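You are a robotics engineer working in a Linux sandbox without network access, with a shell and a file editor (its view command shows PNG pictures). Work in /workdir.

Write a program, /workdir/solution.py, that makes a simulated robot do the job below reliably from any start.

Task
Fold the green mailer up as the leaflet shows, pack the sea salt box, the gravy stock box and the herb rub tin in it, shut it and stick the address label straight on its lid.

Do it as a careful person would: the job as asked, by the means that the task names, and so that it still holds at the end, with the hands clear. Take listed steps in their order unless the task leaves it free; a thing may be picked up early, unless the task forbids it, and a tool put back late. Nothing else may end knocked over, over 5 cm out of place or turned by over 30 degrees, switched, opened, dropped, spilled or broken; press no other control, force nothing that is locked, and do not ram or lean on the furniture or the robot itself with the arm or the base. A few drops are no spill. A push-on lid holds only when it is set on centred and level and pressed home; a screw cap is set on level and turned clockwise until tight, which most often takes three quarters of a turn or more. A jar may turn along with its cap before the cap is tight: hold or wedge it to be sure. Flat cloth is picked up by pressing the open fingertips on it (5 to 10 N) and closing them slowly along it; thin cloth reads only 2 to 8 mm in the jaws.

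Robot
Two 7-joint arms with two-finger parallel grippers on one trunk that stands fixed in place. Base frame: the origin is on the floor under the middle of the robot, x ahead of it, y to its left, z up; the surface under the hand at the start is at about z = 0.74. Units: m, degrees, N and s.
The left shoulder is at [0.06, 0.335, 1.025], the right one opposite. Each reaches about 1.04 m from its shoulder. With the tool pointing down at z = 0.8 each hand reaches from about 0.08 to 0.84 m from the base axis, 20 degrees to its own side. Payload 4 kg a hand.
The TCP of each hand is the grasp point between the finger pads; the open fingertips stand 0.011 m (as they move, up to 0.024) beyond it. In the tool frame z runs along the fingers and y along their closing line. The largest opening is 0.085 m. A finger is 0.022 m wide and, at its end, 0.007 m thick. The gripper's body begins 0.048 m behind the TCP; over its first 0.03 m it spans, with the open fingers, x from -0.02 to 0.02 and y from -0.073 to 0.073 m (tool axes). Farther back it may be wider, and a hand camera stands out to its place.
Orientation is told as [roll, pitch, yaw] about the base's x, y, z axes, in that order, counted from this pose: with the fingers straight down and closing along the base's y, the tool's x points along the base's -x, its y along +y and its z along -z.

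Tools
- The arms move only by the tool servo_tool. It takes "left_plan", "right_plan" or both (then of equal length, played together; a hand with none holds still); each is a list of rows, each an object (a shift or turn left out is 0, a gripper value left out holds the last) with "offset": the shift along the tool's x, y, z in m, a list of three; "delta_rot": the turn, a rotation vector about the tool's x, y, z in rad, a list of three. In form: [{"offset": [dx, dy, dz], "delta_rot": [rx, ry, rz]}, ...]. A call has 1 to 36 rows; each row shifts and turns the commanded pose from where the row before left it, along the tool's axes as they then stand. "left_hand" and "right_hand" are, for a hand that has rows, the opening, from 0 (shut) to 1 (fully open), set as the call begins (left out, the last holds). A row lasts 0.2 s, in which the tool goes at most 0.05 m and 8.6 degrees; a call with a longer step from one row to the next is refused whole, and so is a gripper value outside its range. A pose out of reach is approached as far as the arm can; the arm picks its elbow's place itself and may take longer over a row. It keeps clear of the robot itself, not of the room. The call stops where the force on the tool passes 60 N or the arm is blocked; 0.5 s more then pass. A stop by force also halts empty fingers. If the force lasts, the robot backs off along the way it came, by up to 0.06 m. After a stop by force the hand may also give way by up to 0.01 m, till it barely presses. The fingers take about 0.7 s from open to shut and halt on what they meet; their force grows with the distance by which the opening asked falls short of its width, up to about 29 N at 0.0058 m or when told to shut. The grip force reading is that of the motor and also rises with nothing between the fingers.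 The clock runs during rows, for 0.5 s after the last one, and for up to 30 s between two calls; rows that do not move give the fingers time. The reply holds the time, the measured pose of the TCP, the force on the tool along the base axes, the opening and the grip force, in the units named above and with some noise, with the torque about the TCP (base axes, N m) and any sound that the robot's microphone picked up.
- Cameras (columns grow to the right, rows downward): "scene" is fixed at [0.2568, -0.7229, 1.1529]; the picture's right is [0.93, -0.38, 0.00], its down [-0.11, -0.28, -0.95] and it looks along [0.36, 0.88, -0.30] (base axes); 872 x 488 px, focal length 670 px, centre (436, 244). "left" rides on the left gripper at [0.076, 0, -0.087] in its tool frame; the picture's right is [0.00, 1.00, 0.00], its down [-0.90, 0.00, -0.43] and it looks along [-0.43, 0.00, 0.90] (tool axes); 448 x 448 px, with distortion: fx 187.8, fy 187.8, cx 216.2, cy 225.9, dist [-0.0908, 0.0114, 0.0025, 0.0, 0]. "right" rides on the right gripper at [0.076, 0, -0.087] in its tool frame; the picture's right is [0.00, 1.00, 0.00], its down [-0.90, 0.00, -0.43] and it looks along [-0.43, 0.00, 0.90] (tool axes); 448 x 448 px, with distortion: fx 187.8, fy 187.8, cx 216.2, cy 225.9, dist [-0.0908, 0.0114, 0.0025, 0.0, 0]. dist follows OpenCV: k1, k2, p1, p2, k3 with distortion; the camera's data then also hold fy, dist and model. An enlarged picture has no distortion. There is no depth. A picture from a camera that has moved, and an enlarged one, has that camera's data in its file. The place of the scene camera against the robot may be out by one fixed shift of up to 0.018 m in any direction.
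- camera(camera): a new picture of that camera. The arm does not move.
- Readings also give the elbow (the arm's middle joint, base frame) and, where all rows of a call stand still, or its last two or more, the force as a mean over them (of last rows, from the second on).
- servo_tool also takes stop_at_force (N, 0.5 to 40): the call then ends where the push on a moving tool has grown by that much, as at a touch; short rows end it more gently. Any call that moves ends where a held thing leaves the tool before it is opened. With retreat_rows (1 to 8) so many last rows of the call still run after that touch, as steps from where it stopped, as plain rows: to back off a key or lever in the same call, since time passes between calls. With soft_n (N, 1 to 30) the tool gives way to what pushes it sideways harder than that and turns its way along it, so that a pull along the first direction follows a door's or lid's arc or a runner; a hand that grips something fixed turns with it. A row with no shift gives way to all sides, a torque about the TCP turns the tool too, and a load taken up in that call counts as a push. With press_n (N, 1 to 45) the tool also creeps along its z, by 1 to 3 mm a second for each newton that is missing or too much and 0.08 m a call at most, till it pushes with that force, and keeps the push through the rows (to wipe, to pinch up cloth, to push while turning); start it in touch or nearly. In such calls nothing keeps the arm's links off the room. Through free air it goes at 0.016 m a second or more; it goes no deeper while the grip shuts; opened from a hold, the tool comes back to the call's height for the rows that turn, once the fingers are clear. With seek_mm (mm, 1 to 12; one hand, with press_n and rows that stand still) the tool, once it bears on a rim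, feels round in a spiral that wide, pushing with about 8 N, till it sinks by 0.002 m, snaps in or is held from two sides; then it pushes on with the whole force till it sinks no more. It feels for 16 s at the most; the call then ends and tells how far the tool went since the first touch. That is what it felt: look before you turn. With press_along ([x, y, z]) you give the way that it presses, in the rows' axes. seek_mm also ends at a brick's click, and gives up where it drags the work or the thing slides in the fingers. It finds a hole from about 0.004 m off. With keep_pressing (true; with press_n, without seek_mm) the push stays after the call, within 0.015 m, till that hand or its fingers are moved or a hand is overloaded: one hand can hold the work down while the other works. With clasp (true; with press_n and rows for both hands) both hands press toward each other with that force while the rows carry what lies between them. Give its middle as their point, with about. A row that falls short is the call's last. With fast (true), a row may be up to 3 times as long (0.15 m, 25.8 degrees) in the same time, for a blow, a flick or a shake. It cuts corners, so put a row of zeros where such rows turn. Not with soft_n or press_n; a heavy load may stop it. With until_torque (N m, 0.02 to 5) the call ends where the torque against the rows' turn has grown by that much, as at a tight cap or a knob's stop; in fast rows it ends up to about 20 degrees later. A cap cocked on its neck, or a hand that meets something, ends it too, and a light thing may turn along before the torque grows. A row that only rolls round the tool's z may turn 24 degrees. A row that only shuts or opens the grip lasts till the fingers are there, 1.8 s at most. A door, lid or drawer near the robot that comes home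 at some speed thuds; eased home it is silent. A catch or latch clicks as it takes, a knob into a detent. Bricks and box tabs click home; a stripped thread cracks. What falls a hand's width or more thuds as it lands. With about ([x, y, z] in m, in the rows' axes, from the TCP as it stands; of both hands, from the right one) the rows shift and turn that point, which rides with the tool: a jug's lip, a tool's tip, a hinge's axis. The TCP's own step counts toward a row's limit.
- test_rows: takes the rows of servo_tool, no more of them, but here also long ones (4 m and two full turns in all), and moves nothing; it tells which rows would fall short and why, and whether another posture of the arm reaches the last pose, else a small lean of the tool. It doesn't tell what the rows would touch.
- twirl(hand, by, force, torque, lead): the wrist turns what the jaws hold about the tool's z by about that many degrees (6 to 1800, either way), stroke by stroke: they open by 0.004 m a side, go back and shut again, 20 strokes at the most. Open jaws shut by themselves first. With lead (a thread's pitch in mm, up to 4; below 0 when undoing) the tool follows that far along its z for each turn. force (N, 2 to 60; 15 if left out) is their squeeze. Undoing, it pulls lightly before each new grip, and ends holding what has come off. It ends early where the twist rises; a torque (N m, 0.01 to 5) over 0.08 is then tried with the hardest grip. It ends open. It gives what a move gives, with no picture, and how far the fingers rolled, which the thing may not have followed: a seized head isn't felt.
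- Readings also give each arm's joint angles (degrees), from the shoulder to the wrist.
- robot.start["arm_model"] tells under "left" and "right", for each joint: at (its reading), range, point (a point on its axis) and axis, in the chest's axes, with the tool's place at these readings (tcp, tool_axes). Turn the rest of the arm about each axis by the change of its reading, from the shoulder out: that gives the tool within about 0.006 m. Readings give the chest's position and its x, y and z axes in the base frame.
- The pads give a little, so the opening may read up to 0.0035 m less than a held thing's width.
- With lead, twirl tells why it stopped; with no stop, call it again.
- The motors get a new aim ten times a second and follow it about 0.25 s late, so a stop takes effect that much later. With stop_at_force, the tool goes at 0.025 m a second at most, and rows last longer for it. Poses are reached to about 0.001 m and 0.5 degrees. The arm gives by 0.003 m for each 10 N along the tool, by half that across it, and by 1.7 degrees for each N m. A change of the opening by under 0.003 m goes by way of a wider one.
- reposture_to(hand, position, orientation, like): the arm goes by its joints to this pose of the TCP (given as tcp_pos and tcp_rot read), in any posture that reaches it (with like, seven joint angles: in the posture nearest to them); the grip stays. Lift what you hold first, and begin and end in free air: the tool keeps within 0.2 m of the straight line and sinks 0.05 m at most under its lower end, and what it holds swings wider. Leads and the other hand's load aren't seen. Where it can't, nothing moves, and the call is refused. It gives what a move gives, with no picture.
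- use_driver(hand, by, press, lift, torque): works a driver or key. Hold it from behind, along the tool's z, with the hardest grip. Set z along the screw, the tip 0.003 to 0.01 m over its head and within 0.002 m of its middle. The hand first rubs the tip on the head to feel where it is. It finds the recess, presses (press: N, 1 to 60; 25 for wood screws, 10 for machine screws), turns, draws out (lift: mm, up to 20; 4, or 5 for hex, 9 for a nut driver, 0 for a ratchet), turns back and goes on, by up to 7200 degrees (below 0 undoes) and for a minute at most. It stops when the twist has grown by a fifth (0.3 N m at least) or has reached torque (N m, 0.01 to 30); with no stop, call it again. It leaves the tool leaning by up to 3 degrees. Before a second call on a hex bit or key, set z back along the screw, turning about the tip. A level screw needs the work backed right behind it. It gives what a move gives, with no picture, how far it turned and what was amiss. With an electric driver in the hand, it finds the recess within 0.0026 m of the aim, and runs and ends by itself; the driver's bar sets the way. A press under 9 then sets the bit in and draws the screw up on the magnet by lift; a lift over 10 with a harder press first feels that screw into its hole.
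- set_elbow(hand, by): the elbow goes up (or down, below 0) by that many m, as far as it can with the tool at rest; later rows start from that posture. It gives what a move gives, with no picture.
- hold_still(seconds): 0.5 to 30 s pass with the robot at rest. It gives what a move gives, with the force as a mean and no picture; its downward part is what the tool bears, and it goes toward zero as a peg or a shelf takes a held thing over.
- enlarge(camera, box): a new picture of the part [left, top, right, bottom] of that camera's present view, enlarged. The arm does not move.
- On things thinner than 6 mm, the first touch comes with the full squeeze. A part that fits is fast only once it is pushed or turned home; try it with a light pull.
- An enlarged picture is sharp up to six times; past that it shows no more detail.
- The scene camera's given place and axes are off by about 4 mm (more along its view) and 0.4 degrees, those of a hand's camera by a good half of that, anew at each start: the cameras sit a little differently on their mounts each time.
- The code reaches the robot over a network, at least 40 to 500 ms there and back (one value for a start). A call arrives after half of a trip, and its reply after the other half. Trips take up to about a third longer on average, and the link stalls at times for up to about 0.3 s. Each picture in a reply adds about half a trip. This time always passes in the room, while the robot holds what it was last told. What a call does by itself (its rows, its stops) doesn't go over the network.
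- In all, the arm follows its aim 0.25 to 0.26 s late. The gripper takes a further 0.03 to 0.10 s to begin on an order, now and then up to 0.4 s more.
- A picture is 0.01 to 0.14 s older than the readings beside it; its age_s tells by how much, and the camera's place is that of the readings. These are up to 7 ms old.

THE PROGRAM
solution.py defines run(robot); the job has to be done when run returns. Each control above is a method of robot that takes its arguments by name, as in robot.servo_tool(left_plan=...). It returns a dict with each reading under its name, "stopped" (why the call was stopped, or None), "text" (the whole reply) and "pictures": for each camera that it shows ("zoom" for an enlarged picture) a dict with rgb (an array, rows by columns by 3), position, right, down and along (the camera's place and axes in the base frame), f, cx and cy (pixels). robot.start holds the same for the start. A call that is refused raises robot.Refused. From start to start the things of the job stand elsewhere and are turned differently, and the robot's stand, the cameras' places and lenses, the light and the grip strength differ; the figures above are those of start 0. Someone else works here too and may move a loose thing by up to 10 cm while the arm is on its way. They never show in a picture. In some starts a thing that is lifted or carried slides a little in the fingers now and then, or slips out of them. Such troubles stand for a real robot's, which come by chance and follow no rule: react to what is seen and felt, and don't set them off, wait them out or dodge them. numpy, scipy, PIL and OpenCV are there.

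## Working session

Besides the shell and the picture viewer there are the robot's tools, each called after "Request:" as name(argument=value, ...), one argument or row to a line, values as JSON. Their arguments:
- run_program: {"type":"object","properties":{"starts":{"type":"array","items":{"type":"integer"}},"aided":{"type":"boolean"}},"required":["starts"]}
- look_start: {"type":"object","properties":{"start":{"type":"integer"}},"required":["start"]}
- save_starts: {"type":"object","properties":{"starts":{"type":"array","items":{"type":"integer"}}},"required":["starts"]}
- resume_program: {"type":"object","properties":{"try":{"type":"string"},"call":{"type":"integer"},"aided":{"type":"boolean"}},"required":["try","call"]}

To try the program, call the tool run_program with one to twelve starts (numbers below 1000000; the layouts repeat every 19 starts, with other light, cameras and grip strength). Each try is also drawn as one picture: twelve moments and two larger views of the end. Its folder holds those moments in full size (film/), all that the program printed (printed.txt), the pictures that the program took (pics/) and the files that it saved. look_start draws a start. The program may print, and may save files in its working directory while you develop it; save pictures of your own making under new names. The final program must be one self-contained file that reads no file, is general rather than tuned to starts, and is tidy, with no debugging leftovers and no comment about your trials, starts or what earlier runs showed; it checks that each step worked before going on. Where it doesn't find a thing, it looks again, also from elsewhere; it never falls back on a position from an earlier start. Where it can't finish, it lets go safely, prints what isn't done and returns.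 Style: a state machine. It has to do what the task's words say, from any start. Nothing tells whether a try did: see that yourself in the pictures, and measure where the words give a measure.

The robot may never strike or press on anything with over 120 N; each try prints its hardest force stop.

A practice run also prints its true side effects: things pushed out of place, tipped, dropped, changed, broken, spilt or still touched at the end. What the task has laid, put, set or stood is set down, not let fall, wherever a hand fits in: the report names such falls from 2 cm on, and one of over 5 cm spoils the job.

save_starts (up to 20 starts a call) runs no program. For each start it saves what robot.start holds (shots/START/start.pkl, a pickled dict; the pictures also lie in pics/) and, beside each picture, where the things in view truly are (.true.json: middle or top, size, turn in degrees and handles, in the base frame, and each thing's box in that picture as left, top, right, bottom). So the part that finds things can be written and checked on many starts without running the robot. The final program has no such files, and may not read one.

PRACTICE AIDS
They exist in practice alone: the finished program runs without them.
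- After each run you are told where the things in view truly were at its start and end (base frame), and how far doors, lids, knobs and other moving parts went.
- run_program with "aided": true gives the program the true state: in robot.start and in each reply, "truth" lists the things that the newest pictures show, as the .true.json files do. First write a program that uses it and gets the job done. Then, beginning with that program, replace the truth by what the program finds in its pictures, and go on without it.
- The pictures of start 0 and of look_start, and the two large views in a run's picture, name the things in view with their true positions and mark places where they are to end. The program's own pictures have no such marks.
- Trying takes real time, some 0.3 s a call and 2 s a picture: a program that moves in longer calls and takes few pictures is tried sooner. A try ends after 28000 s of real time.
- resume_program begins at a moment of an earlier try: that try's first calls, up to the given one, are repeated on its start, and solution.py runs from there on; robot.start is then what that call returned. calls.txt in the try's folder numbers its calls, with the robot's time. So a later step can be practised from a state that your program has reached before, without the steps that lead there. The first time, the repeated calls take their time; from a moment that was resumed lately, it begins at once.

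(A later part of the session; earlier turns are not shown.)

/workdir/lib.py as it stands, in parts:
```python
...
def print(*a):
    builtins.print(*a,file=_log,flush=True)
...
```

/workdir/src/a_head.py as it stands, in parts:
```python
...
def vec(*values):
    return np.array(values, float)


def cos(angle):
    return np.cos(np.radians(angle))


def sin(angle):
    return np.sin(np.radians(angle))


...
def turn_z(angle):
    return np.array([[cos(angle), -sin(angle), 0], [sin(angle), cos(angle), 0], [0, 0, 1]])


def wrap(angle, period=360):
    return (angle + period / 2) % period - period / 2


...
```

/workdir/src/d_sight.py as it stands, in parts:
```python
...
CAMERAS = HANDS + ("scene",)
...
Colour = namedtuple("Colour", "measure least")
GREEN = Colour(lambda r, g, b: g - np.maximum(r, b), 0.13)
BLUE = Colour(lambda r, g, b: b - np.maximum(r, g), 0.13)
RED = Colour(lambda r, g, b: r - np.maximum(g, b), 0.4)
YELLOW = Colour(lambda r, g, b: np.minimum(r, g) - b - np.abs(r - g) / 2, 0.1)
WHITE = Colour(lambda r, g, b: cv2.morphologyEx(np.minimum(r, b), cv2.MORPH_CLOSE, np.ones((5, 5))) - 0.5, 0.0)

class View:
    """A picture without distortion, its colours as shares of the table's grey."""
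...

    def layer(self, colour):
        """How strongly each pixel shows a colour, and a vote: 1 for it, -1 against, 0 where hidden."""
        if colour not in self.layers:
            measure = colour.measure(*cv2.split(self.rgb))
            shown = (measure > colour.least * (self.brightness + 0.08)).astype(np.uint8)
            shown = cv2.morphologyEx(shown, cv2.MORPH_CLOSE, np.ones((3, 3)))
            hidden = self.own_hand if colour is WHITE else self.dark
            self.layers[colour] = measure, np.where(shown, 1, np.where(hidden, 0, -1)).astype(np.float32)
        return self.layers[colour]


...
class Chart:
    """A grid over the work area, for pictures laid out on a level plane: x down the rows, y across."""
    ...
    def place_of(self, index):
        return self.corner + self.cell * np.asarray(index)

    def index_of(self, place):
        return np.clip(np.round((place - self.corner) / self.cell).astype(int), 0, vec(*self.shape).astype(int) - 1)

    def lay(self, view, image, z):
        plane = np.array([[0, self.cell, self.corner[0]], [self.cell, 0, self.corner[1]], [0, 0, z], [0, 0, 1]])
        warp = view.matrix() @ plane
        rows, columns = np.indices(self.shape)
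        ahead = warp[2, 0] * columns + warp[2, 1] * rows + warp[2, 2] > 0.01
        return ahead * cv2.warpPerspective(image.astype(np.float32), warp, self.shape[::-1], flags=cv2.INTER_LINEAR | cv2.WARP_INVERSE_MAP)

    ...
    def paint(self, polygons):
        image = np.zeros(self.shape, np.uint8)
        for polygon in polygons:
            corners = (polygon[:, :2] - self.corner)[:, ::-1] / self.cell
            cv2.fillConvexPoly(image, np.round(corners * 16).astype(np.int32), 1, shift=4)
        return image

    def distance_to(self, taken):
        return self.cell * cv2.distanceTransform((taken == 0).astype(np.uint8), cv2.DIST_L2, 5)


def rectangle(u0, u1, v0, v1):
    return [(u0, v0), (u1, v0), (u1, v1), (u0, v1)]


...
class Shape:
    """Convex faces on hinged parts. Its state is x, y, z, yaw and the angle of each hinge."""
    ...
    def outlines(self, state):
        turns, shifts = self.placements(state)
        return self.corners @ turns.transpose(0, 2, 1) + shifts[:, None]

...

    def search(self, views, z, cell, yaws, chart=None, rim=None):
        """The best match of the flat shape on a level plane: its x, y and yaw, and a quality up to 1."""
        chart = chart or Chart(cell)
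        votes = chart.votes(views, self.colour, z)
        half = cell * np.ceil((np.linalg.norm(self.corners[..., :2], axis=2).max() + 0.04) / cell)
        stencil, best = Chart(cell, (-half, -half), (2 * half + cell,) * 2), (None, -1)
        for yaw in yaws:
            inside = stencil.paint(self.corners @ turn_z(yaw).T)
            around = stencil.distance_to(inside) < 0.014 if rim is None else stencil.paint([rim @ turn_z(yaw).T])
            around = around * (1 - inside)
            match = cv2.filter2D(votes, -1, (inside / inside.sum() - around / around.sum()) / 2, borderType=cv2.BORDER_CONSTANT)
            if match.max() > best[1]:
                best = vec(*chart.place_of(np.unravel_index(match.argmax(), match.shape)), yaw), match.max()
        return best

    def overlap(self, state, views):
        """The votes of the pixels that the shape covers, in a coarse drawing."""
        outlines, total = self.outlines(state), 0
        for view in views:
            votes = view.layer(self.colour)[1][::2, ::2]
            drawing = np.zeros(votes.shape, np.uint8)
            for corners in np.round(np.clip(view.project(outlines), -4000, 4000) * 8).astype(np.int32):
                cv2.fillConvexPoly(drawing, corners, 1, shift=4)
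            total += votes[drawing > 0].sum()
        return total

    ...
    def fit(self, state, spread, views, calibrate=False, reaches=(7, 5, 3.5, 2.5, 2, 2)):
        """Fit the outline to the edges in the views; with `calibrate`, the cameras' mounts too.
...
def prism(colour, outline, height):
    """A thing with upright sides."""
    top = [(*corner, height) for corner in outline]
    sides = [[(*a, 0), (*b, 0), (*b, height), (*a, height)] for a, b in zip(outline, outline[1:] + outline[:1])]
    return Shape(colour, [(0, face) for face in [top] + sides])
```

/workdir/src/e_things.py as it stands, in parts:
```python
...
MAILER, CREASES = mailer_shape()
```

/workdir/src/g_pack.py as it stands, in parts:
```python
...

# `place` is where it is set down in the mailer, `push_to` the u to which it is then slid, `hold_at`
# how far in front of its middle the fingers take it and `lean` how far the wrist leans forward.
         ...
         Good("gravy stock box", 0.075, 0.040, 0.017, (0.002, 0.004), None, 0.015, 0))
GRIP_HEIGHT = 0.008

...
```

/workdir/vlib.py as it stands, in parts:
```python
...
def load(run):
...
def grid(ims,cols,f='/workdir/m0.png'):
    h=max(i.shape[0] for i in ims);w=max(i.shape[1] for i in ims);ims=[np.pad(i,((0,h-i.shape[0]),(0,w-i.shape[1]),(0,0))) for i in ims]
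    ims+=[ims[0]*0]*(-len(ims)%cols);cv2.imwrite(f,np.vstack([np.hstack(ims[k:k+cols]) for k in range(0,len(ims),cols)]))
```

View /workdir/m0.png

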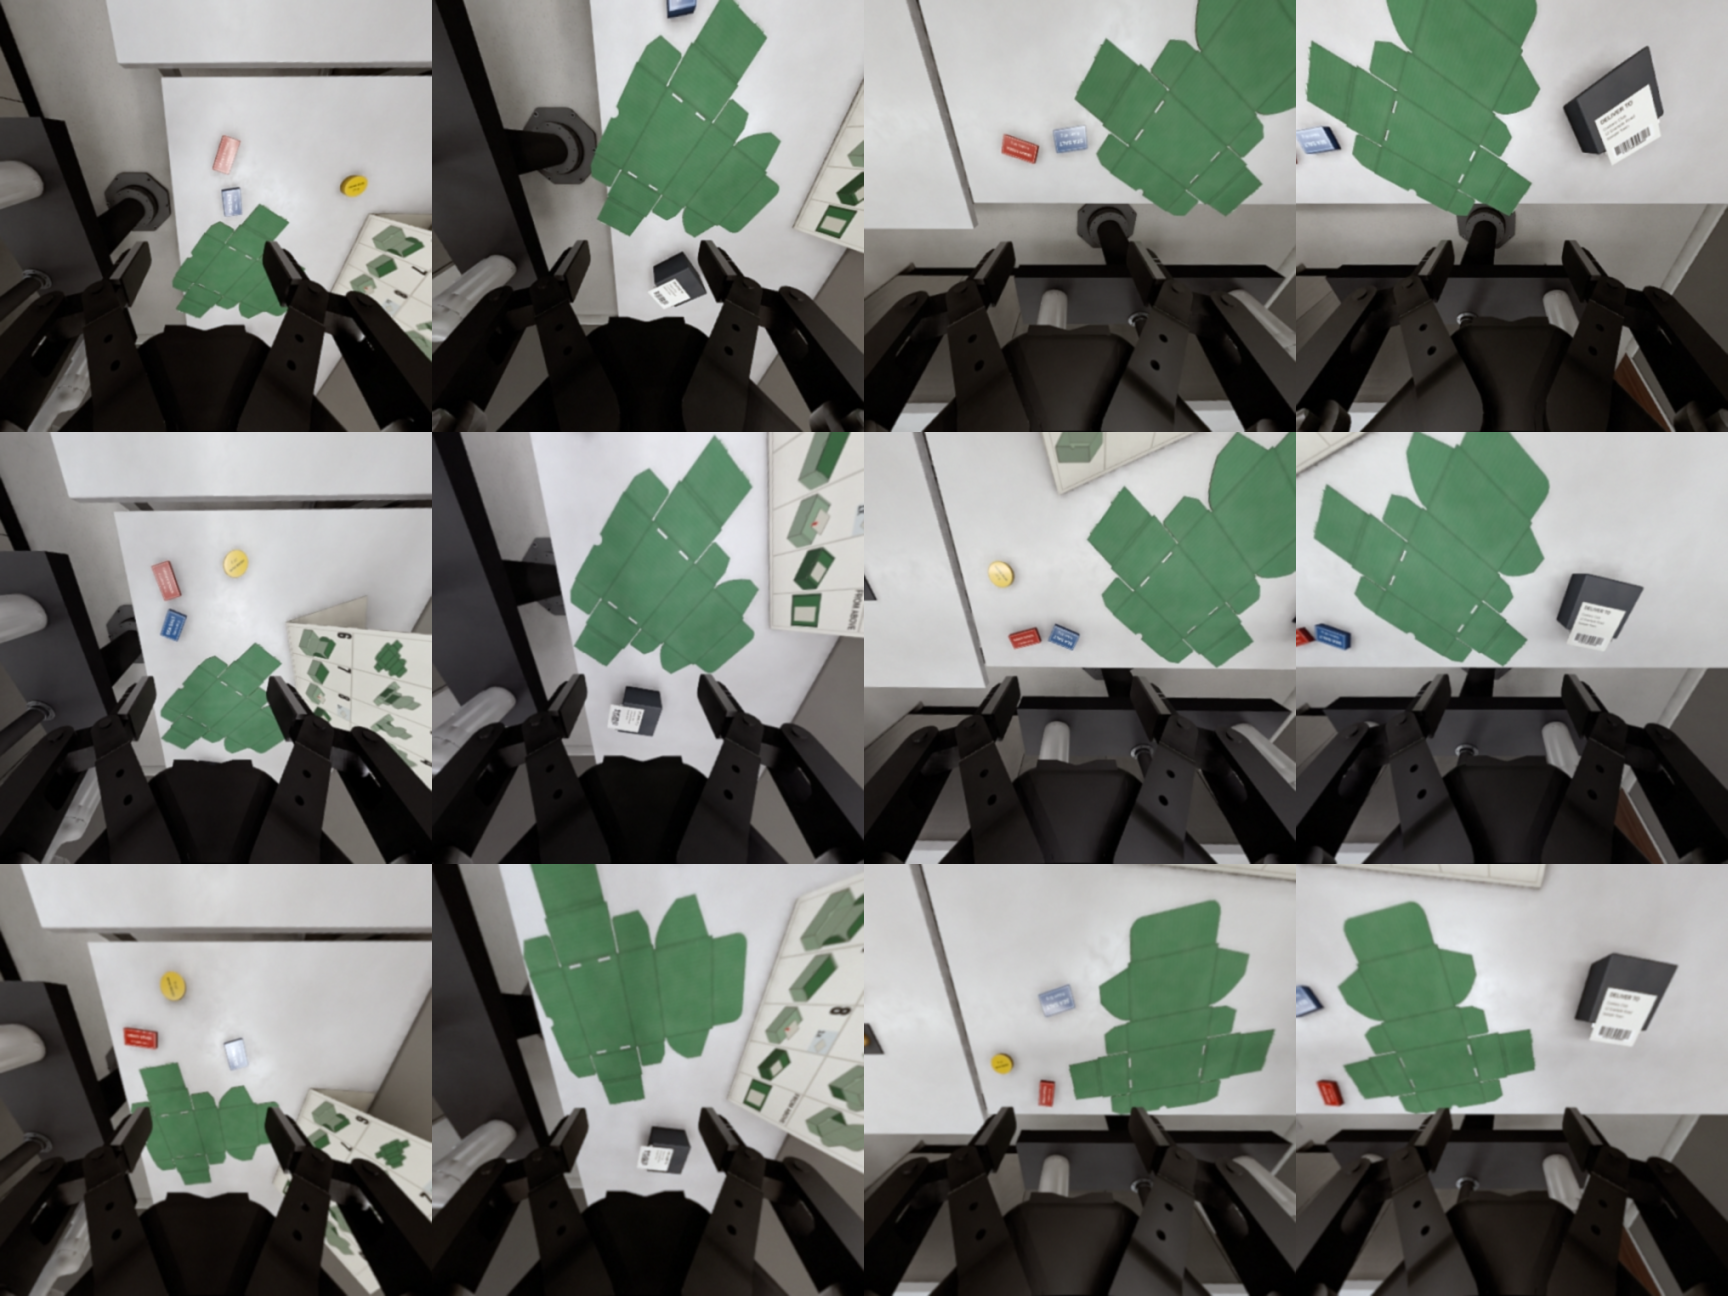

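```bash
cd /workdir; python3 - <<'E'
s=open('src/d_sight.py').read()
s=s.replace("""BLUE = Colour(lambda r, g, b: b - np.maximum(r, g), 0.13)
RED = Colour(lambda r, g, b: r - np.maximum(g, b), 0.4)
YELLOW = Colour(lambda r, g, b: np.minimum(r, g) - b - np.abs(r - g) / 2, 0.1)
""","""BLUE = Colour(lambda r, g, b: np.minimum(b - r, 2.5 * (b - g)), 0.06)
RED = Colour(lambda r, g, b: r - g - 1.5 * np.maximum(g - b, 0), 0.1)
YELLOW = Colour(lambda r, g, b: np.minimum(r, g) - b - np.abs(r - g) / 2, 0.11)
""")
open('src/d_sight.py','w').write(s)
s=open('src/e_things.py').read()
s+='''

def block(colour, length, width, height):
    return prism(colour, rectangle(-length / 2, length / 2, -width / 2, width / 2), height)


def tin(colour, width, height):
    return prism(colour, [(cos(a) * width / 2, sin(a) * width / 2) for a in range(0, 360, 20)], height)


# `place` is where it is set down in the mailer, `push_to` the u to which it is then slid, `hold_at`
# how far in front of its middle the fingers take it and `lean` how far the wrist leans forward.
Good = namedtuple("Good", "name shape length width height place push_to hold_at lean")
GOODS = (Good("sea salt box", block(BLUE, 0.070, 0.046, 0.018), 0.070, 0.046, 0.018, (-0.016, 0.004), -0.052, 0.0, 0),
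         Good("herb rub tin", tin(YELLOW, 0.052, 0.018), 0.052, 0.052, 0.018, (0.018, 0.022), 0.051, 0.0, 11),
         Good("gravy stock box", block(RED, 0.075, 0.040, 0.017), 0.075, 0.040, 0.017, (0.002, 0.004), None, 0.015, 0))

LABEL_HALF = 0.046
LABEL = Shape(WHITE, [(0, [(u, v, 0) for u, v in rectangle(-LABEL_HALF, LABEL_HALF, -LABEL_HALF, LABEL_HALF)])])
FEEDER_HEIGHT = 0.075
FEEDER_TOP = np.array([(u, v, 0) for u, v in rectangle(-0.06, 0.06, -0.022, 0.096)])
'''
open('src/e_things.py','w').write(s)
s=open('src/g_pack.py').read()
i=s.index('# `place`');j=s.index('GRIP_HEIGHT =')
open('src/g_pack.py','w').write(s[:i]+s[j:])
s=open('src/d_sight.py').read()
s=s.replace("inside = stencil.paint(self.corners @ turn_z(yaw).T)","inside = stencil.paint(self.corners @ turn_z(yaw).T)")
open('src/d_sight.py','w').write(s)
E
cat > /tmp/t3.py <<'E'
exec(open('/workdir/vlib.py').read())
ims=[]
for st in (1,3,5,6,7,9,11,13,16,18):
    D=load(f'062_start{st}');M={c:np.zeros(6) for c in CAMERAS};T={}
    for d in D: T.update(d[4])
    V=[View(c,p,M[c]) for n,c,p,_,_ in D if n or c!='scene'];W=[v for v in V if v.camera!='scene']
    t=time.process_time()
    p,q=MAILER.search(W,.743,.007,range(0,360,6))
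    s=np.r_[p[:2],.74,p[2],np.zeros(16)];sp=np.r_[.02,.02,0,5,np.zeros(16)]
    s,d,sh=MAILER.fit(s,sp,V,True,(12,9,7,5,3.5,2.5,2,2,2))
    def err(s,n,per=360): return f"{(s[0]-T[n]['centre'][0])*1e3:.1f},{(s[1]-T[n]['centre'][1])*1e3:.1f},{wrap(s[3]-T[n]['yaw'],per):.1f}"
    out=f"{st} M q{q:.2f} s{sh:.2f} {err(s,'green mailer')}"
    for g in GOODS:
        ch=Chart(.004,(.2,-.3),(.75,.95))
        p,q=g.shape.search(W,.74+g.height*.7,.004,range(0,180,10) if g.length!=g.width else [0],ch)
        s,d,sh=g.shape.fit(np.r_[p[:2],.74,p[2]],vec(.01,.01,0,10*(g.length!=g.width)),V,reaches=(4,3,2.5,2,2))
        out+=f" | {g.name[:4]} q{q:.2f} s{sh:.2f} {err(s,g.name,180 if g.length!=g.width else 1e-9)}"
    p,q=LABEL.search(W,.815,.004,range(0,360,6),Chart(.004,(.2,-.7),(.75,.95)),FEEDER_TOP)
    s,d,sh=LABEL.fit(np.r_[p[:2],.815,p[2]],vec(.01,.01,.003,6),V,reaches=(4,3,2.5,2,2))
    print(out,f"| L q{q:.2f} s{sh:.2f} {err(s,'address label')} z{s[2]:.4f}",f'{time.process_time()-t:.1f}s')
E
python3 /tmp/t3.py
```

```text
1 M q0.85 s0.93 -0.5,-0.3,0.2 | sea  q0.85 s0.70 -1.4,0.1,0.6 | herb q0.64 s0.84 -0.4,0.3,-0.0 | grav q0.81 s0.83 -0.9,-0.4,0.6 | L q0.83 s0.98 -0.1,0.5,0.3 z0.8161 0.8s
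3 M q0.90 s0.94 0.2,0.1,-0.5 | sea  q0.87 s0.63 -0.3,0.9,-1.2 | herb q0.79 s0.66 -0.3,0.3,-0.0 | grav q0.73 s0.79 0.2,1.1,-0.3 | L q0.79 s0.96 0.4,-0.4,-0.3 z0.8161 0.7s
5 M q0.80 s0.95 -0.4,-0.0,0.1 | sea  q0.86 s0.72 -0.0,-1.4,-0.5 | herb q0.63 s0.80 -0.2,-0.6,0.0 | grav q0.84 s0.92 -0.2,-0.8,-0.2 | L q0.81 s0.99 -0.6,0.5,0.4 z0.8162 0.7s
6 M q0.92 s0.96 0.3,0.0,0.3 | sea  q0.79 s0.72 0.5,1.2,-0.3 | herb q0.79 s0.80 1.4,0.0,-0.0 | grav q0.75 s0.87 1.9,1.3,0.1 | L q0.78 s0.95 -0.2,-2.0,-0.0 z0.8159 0.7s
7 M q0.88 s0.90 -0.8,0.7,0.1 | sea  q0.81 s0.75 -1.6,1.7,0.1 | herb q0.59 s0.71 -1.7,1.6,-0.0 | grav q0.75 s0.90 -0.4,2.7,-0.7 | L q0.82 s0.96 -0.1,0.5,-0.2 z0.8159 0.8s
9 M q0.85 s0.92 -0.0,0.3,-0.2 | sea  q0.79 s0.81 -0.5,1.4,0.8 | herb q0.84 s0.83 -1.1,0.7,-0.0 | grav q0.81 s0.75 -0.9,0.6,0.7 | L q0.77 s0.26 -232.2,-252.1,-78.0 z0.8156 0.8s
11 M q0.92 s0.95 -0.5,-0.2,-0.1 | sea  q0.74 s0.76 -1.1,1.4,0.7 | herb q0.70 s0.78 0.1,1.2,-0.0 | grav q0.80 s0.94 -0.7,1.2,0.8 | L q0.72 s0.99 0.8,-0.1,-0.2 z0.8159 0.8s
13 M q0.89 s0.94 0.0,-0.2,0.3 | sea  q0.80 s0.80 1.2,-1.3,-1.4 | herb q0.81 s0.87 1.7,-0.5,-0.0 | grav q0.79 s0.83 1.3,-0.8,-0.1 | L q0.77 s0.93 0.3,-1.4,0.1 z0.8160 0.8s
16 M q0.81 s0.96 0.4,0.2,0.5 | sea  q0.77 s0.68 0.2,1.8,0.5 | herb q0.82 s0.84 0.5,1.6,0.0 | grav q0.82 s0.94 -0.3,1.5,0.4 | L q0.77 s0.99 1.7,-0.8,-0.3 z0.8161 0.8s
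18 M q0.91 s0.95 -0.9,0.2,-0.4 | sea  q0.78 s0.69 -1.0,-0.4,0.7 | herb q0.87 s0.82 0.1,-0.2,0.0 | grav q0.78 s0.84 -0.6,0.5,-0.1 | L q0.77 s0.98 0.7,-1.0,-0.4 z0.8157 0.8s
```

```bash
cd /workdir; python3 - <<'E'
s=open('src/d_sight.py').read()
i=s.index('    def search(self');j=s.index('    def overlap(')
s=s[:i]+'''    def matches(self, views, z, chart, yaws, where=1, rim=None):
        """The places (x, y, yaw) where the flat shape matches best on a level plane, the best first."""
        votes, cell = chart.votes(views, self.colour, z), chart.cell
        half = cell * np.ceil((np.linalg.norm(self.corners[..., :2], axis=2).max() + 0.06) / cell)
        stencil, scores = Chart(cell, (-half, -half), (2 * half + cell,) * 2), []
        for yaw in yaws:
            inside = stencil.paint(self.corners @ turn_z(yaw).T)
            around = stencil.distance_to(inside) < 0.014 if rim is None else stencil.paint([rim @ turn_z(yaw).T])
            around = around * (1 - inside)
            scores.append(cv2.filter2D(votes, -1, (inside / inside.sum() - around / around.sum()) / 2, borderType=cv2.BORDER_CONSTANT))
        best = np.max(scores, 0) * where
        for _ in range(4):
            index = np.unravel_index(best.argmax(), best.shape)
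            if best[index] < 0.4:
                return
            yield vec(*chart.place_of(index), yaws[np.argmax([score[index] for score in scores])])
            best[chart.distance_from(chart.place_of(index)) < 0.04] = 0

'''+s[j:]
s=s.replace('''    def distance_to(self, taken):''','''    def places(self):
        return self.place_of(np.moveaxis(np.indices(self.shape), 0, -1))

    def distance_from(self, place):
        return np.linalg.norm(self.places() - place[:2], axis=2)

    def distance_to(self, taken):''')
open('src/d_sight.py','w').write(s)
E
cat > src/e_v_table.py <<'E'


class Table:
    """The table top: its near edge, and how much bare room there is round each place on it."""

    def __init__(self, views, z, blank):
        self.z, self.chart = z, Chart(0.004)
        chart, places = self.chart, self.chart.places()
        seen = np.array([chart.lay(view, ~view.own_hand & (view.brightness > 0), z) > 0.99 for view in views])
        plain = np.array([chart.lay(view, view.plain(), z) > 0.5 for view in views])
        greys = np.array([chart.lay(view, np.clip(view.rgb[..., 0], 0.5, 1), z) for view in views])
        covered = chart.distance_to(chart.paint(blank)) < 0.02
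        steps = np.ma.array(np.roll(greys, -2, 1) - np.roll(greys, 2, 1), mask=~(np.roll(seen, -2, 1) & np.roll(seen, 2, 1)) | covered)
        self.edge = self.find_edge(np.ma.median(steps, 0).filled(0))
        self.inward = places[..., 0] - self.edge_at(places[..., 1])
        bare = (plain & seen).sum(0) >= np.maximum(1, 0.4 * seen.sum(0))
        self.taken = cv2.morphologyEx((~bare & ~covered & (self.inward > 0.02)).astype(np.uint8), cv2.MORPH_OPEN, np.ones((2, 2)))

    def find_edge(self, steps):
        """The straight line along which the brightness rises most, going away from the robot."""
        y = np.arange(-0.5, 0.55, 0.01)
        lines = np.array([(slope, x) for slope in np.arange(-0.15, 0.151, 0.005) for x in np.arange(0.15, 0.55, 0.002)])
        x = lines[:, :1] * y + lines[:, 1:]
        rises = np.clip(self.chart.read(steps, np.stack([x, 0 * x + y], -1)), -0.15, 0.15)
        return lines[rises.sum(1).argmax()]

    def edge_at(self, y):
        return np.polyval(self.edge, y)
E
python3 - <<'E'
s=open('/workdir/src/d_sight.py').read()
s=s.replace('''    def layer(self, colour):''','''    def plain(self):
        """Which pixels look like bare table."""
        contrast = cv2.morphologyEx(self.rgb, cv2.MORPH_GRADIENT, np.ones((3, 3))).max(2)
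        busy = (contrast > 0.08) | (self.chroma > 0.06) | (self.brightness < 0.55)
        return cv2.morphologyEx(busy.astype(np.uint8), cv2.MORPH_CLOSE, np.ones((9, 9))) == 0

    def layer(self, colour):''')
s=s.replace('''    def lay(self, view, image, z):''','''    def read(self, image, places):
        return image[tuple(np.moveaxis(self.index_of(places[..., :2]), -1, 0))]

    def lay(self, view, image, z):''')
open('/workdir/src/d_sight.py','w').write(s)
E
cat > /tmp/t4.py <<'E'
exec(open('/workdir/vlib.py').read())
ims=[]
for st in (1,3,5,6,7,9,11,13,16,18):
    D=load(f'062_start{st}');M={c:np.zeros(6) for c in CAMERAS};T={}
    V=[View(c,p,M[c]) for n,c,p,_,_ in D if n or c!='scene'];W=[v for v in V if v.camera!='scene']
    p=next(MAILER.matches(W,.743,Chart(.007),range(0,360,6)))
    s=np.r_[p[:2],.74,p[2],np.zeros(16)];sp=np.r_[.02,.02,0,5,np.zeros(16)]
    s,d,sh=MAILER.fit(s,sp,V,True,(12,9,7,5,3.5,2.5,2,2,2))
    t=time.process_time()
    tb=Table(W,.74,MAILER.outlines(s));print(st,tb.edge,time.process_time()-t)
    ch=tb.chart
    im=np.stack([np.ma.median(np.ma.array([ch.lay(v,v.rgb[...,k],.74) for v in W],mask=[ch.lay(v,~v.own_hand&(v.brightness>0),.74)<.99 for v in W]),0).filled(0) for k in (2,1,0)],-1)*200
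    im[tb.taken>0]=im[tb.taken>0]*.4+[0,0,150];im[np.abs(tb.inward)<.003]=(255,0,0)
    ims.append(np.clip(im,0,255).astype(np.uint8)[::-1,::-1])
grid(ims,4)
E
python3 /tmp/t4.py
```

```text
1 [-0.005  0.422] 0.1886077209999999
3 [-0.01   0.328] 0.14042561399999998
5 [0.005 0.322] 0.1652757720000002
6 [-0.005  0.374] 0.20274694999999987
7 [-0.01   0.324] 0.16180016999999935
9 [0.    0.322] 0.1530651280000006
11 [-0.005  0.322] 0.17533374899999998
13 [-0.005  0.274] 0.15487770200000028
16 [-0.01   0.328] 0.17955337699999951
18 [-0.005  0.274] 0.2087967749999997
```

View /workdir/m0.png

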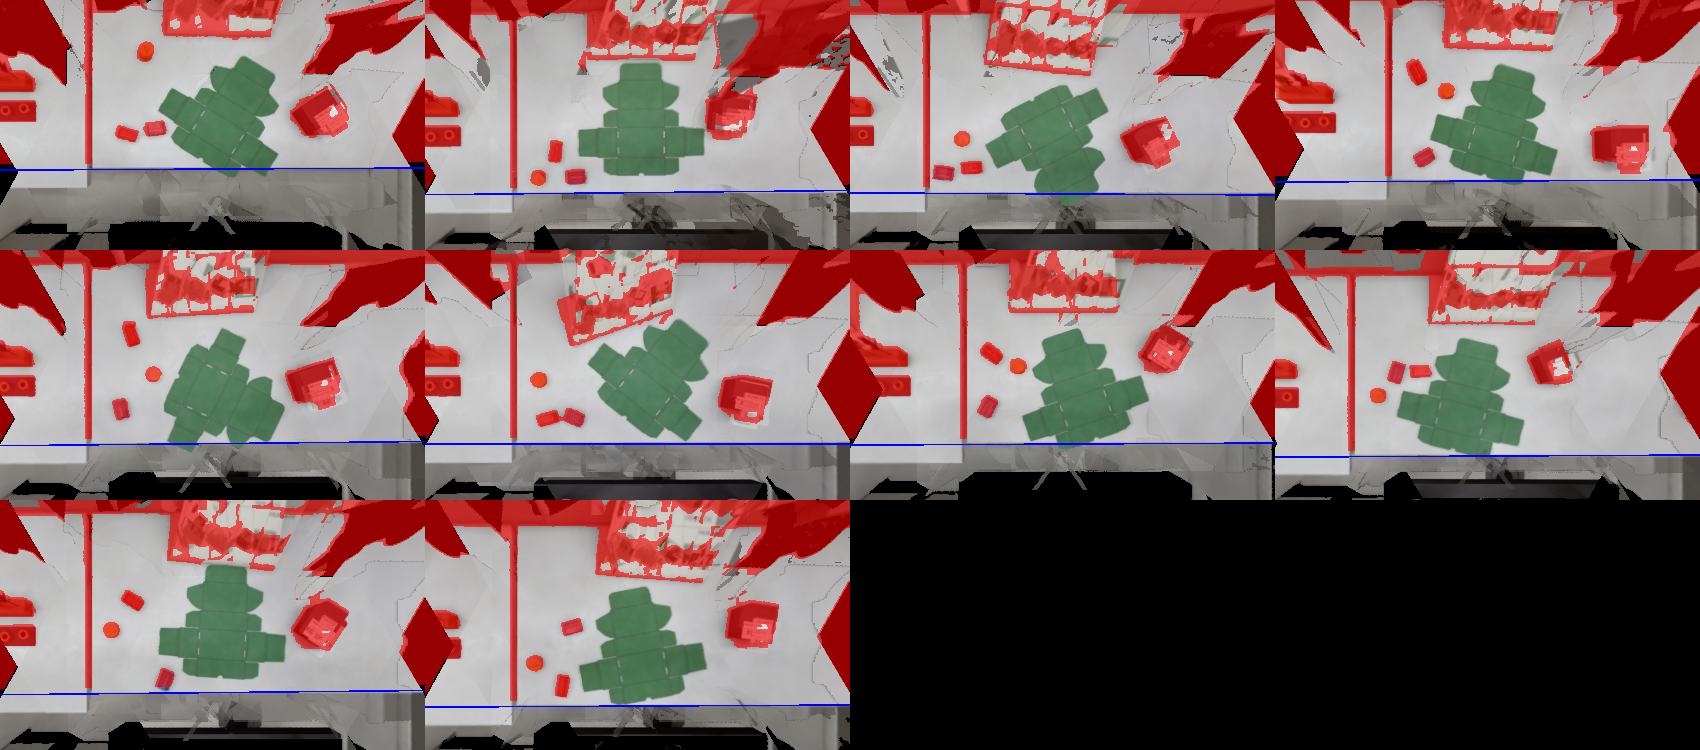

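```bash
cd /workdir; python3 - <<'E'
exec(open('/workdir/vlib.py').read())
for st in (1,5,9,13):
    o=''
    for n,c,p,_,_ in sorted(load(f'062_start{st}'),key=lambda d:d[1]):
        rgb=p['rgb'].astype(np.float32);light = rgb.reshape(-1, 3)[::7];light = light[np.ptp(light, axis=1) < 0.25 * light.max(1)]
        o+=f" {c[0]}{np.median(light[light[:, 1] >= np.percentile(light[:, 1], 65)], 0).astype(int)}"
    print(o)
E
ls runs/042_start4/pics | head -8; grep -v '>>' runs/042_start4/log.txt | cut -c1-220 | awk 'NR%3==0' | head -24
```

```text
 l[183 168 158] l[181 167 156] l[190 175 165] r[159 149 140] r[168 157 148] r[157 147 139] s[161 153 145] s[160 153 144]
 l[188 178 171] l[184 174 166] l[198 188 180] r[232 213 199] r[227 208 191] r[234 214 200] s[224 200 184] s[223 199 181]
 l[194 190 188] l[189 184 181] l[173 169 168] r[163 160 163] r[184 181 182] r[170 166 170] s[189 175 165] s[188 174 164]
 l[189 180 176] l[184 175 170] l[189 180 176] r[210 190 181] r[202 182 172] r[200 182 173] s[194 183 173] s[192 181 172]
103_scene.json
103_scene.png
104_scene.json
104_scene.png
105_scene.json
105_scene.png
112_scene.json
112_scene.png
folded #16 t177 l[-190,17,67] F[0.5,-0.7,-0.6] o0 box[-1,1,2] y0 t0 B~72 F=90 lbe=83 lfe=-10 rbe=85 rfe=86
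back #26 t196 l[-114,53,149] F[-0.2,0.8,0.5] o0 box[0,-1,2] y0 t0 B=92 F=90 L=3 lbe=83 lfe~89 rbe=85 rfe=86 lw=3
raised #36 t214 l[-87,-17,135] F[-1.9,0.4,-0.5] o25 box[2,0,2] y0 t0 B~87 F=90 lbe=90 lfe=90 rbe=85 rfe=86 lo=90 lt=12 li=10
up #44 t228 l[-80,-4,79] F[-1.4,-0.4,1.1] o55 box[0,0,2] y0 t0 B~85 F=90 lbe=89 lfe=89 rbe=85 rfe=86 lo=88 lt=49 li=25
0.044 #50 t232 l[-82,-5,47] F[0.6,0.2,1.9] o36 box[0,0,1] y0 t0 B=84 F=90 lbe=90 lfe=90 rbe=85 rfe=86 lo=90 lt=88 li=49
rock0 #56 t237 l[-95,-4,31] F[2.4,-1.4,2.8] o9 box[0,-1,1] y0 t0 B=84 F=90 lbe=90 lfe=90 rbe=85 rfe=86 lo=90 lt=70 li=110
holding #73 t265 l[-52,-59,46] F[-4.1,-3.6,18.6] o3 r[245,-18,111] F[0.0,0.4,0.5] o33 box[0,0,1] y0 t0 B=84 F=90 lbe=90 lfe=90 rbe~85 rfe~86 lo=90 lt=72 li=107
raised #82 t286 r[87,-14,131] F[0.4,-0.7,0.4] o25 box[0,1,2] y0 t0 B~84 F=91 lbe=90 lfe=90 rbe~85 rfe=90 lo=90 lt=72 li=107 ro=90 rt=13 ri=12
up #91 t304 r[81,-4,78] F[0.2,-0.5,-0.6] o55 box[0,1,2] y0 t0 B~85 F=90 lbe~90 lfe=90 rbe=89 rfe=89 lo=90 lt=72 li=107 ro=87 rt=49 ri=26
0.044 #97 t309 r[84,-2,44] F[-0.0,1.5,0.7] o35 box[0,1,2] y0 t0 B~85 F=90 lbe~90 lfe=90 rbe=89 rfe=90 lo=90 lt=72 li=107 ro=89 rt=93 ri=47
rock0 #103 t313 r[96,-3,30] F[-1.2,-0.9,6.7] o9 box[1,1,1] y0 t0 B~85 F=90 lbe=90 lfe=90 rbe=90 rfe=90 lo=90 lt=72 li=107 ro=90 rt=69 ri=111
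end #114 t327 l[-238,-19,110] F[0.5,-0.9,-0.2] o33 r[242,-17,112] F[-0.3,-0.1,0.0] o33 box[1,1,1] y0 t0 B~85 F~90 lbe~90 lfe=90 rbe~90 rfe=90 lo=90 lt=72 li=107 ro=90 rt=81 ri=98
```

```bash
cd /workdir; ls src
```

```text
a_head.py
b_arms.py
c_box.py
d_sight.py
e_things.py
e_v_table.py
f_fold.py
g_pack.py
h_shut.py
```

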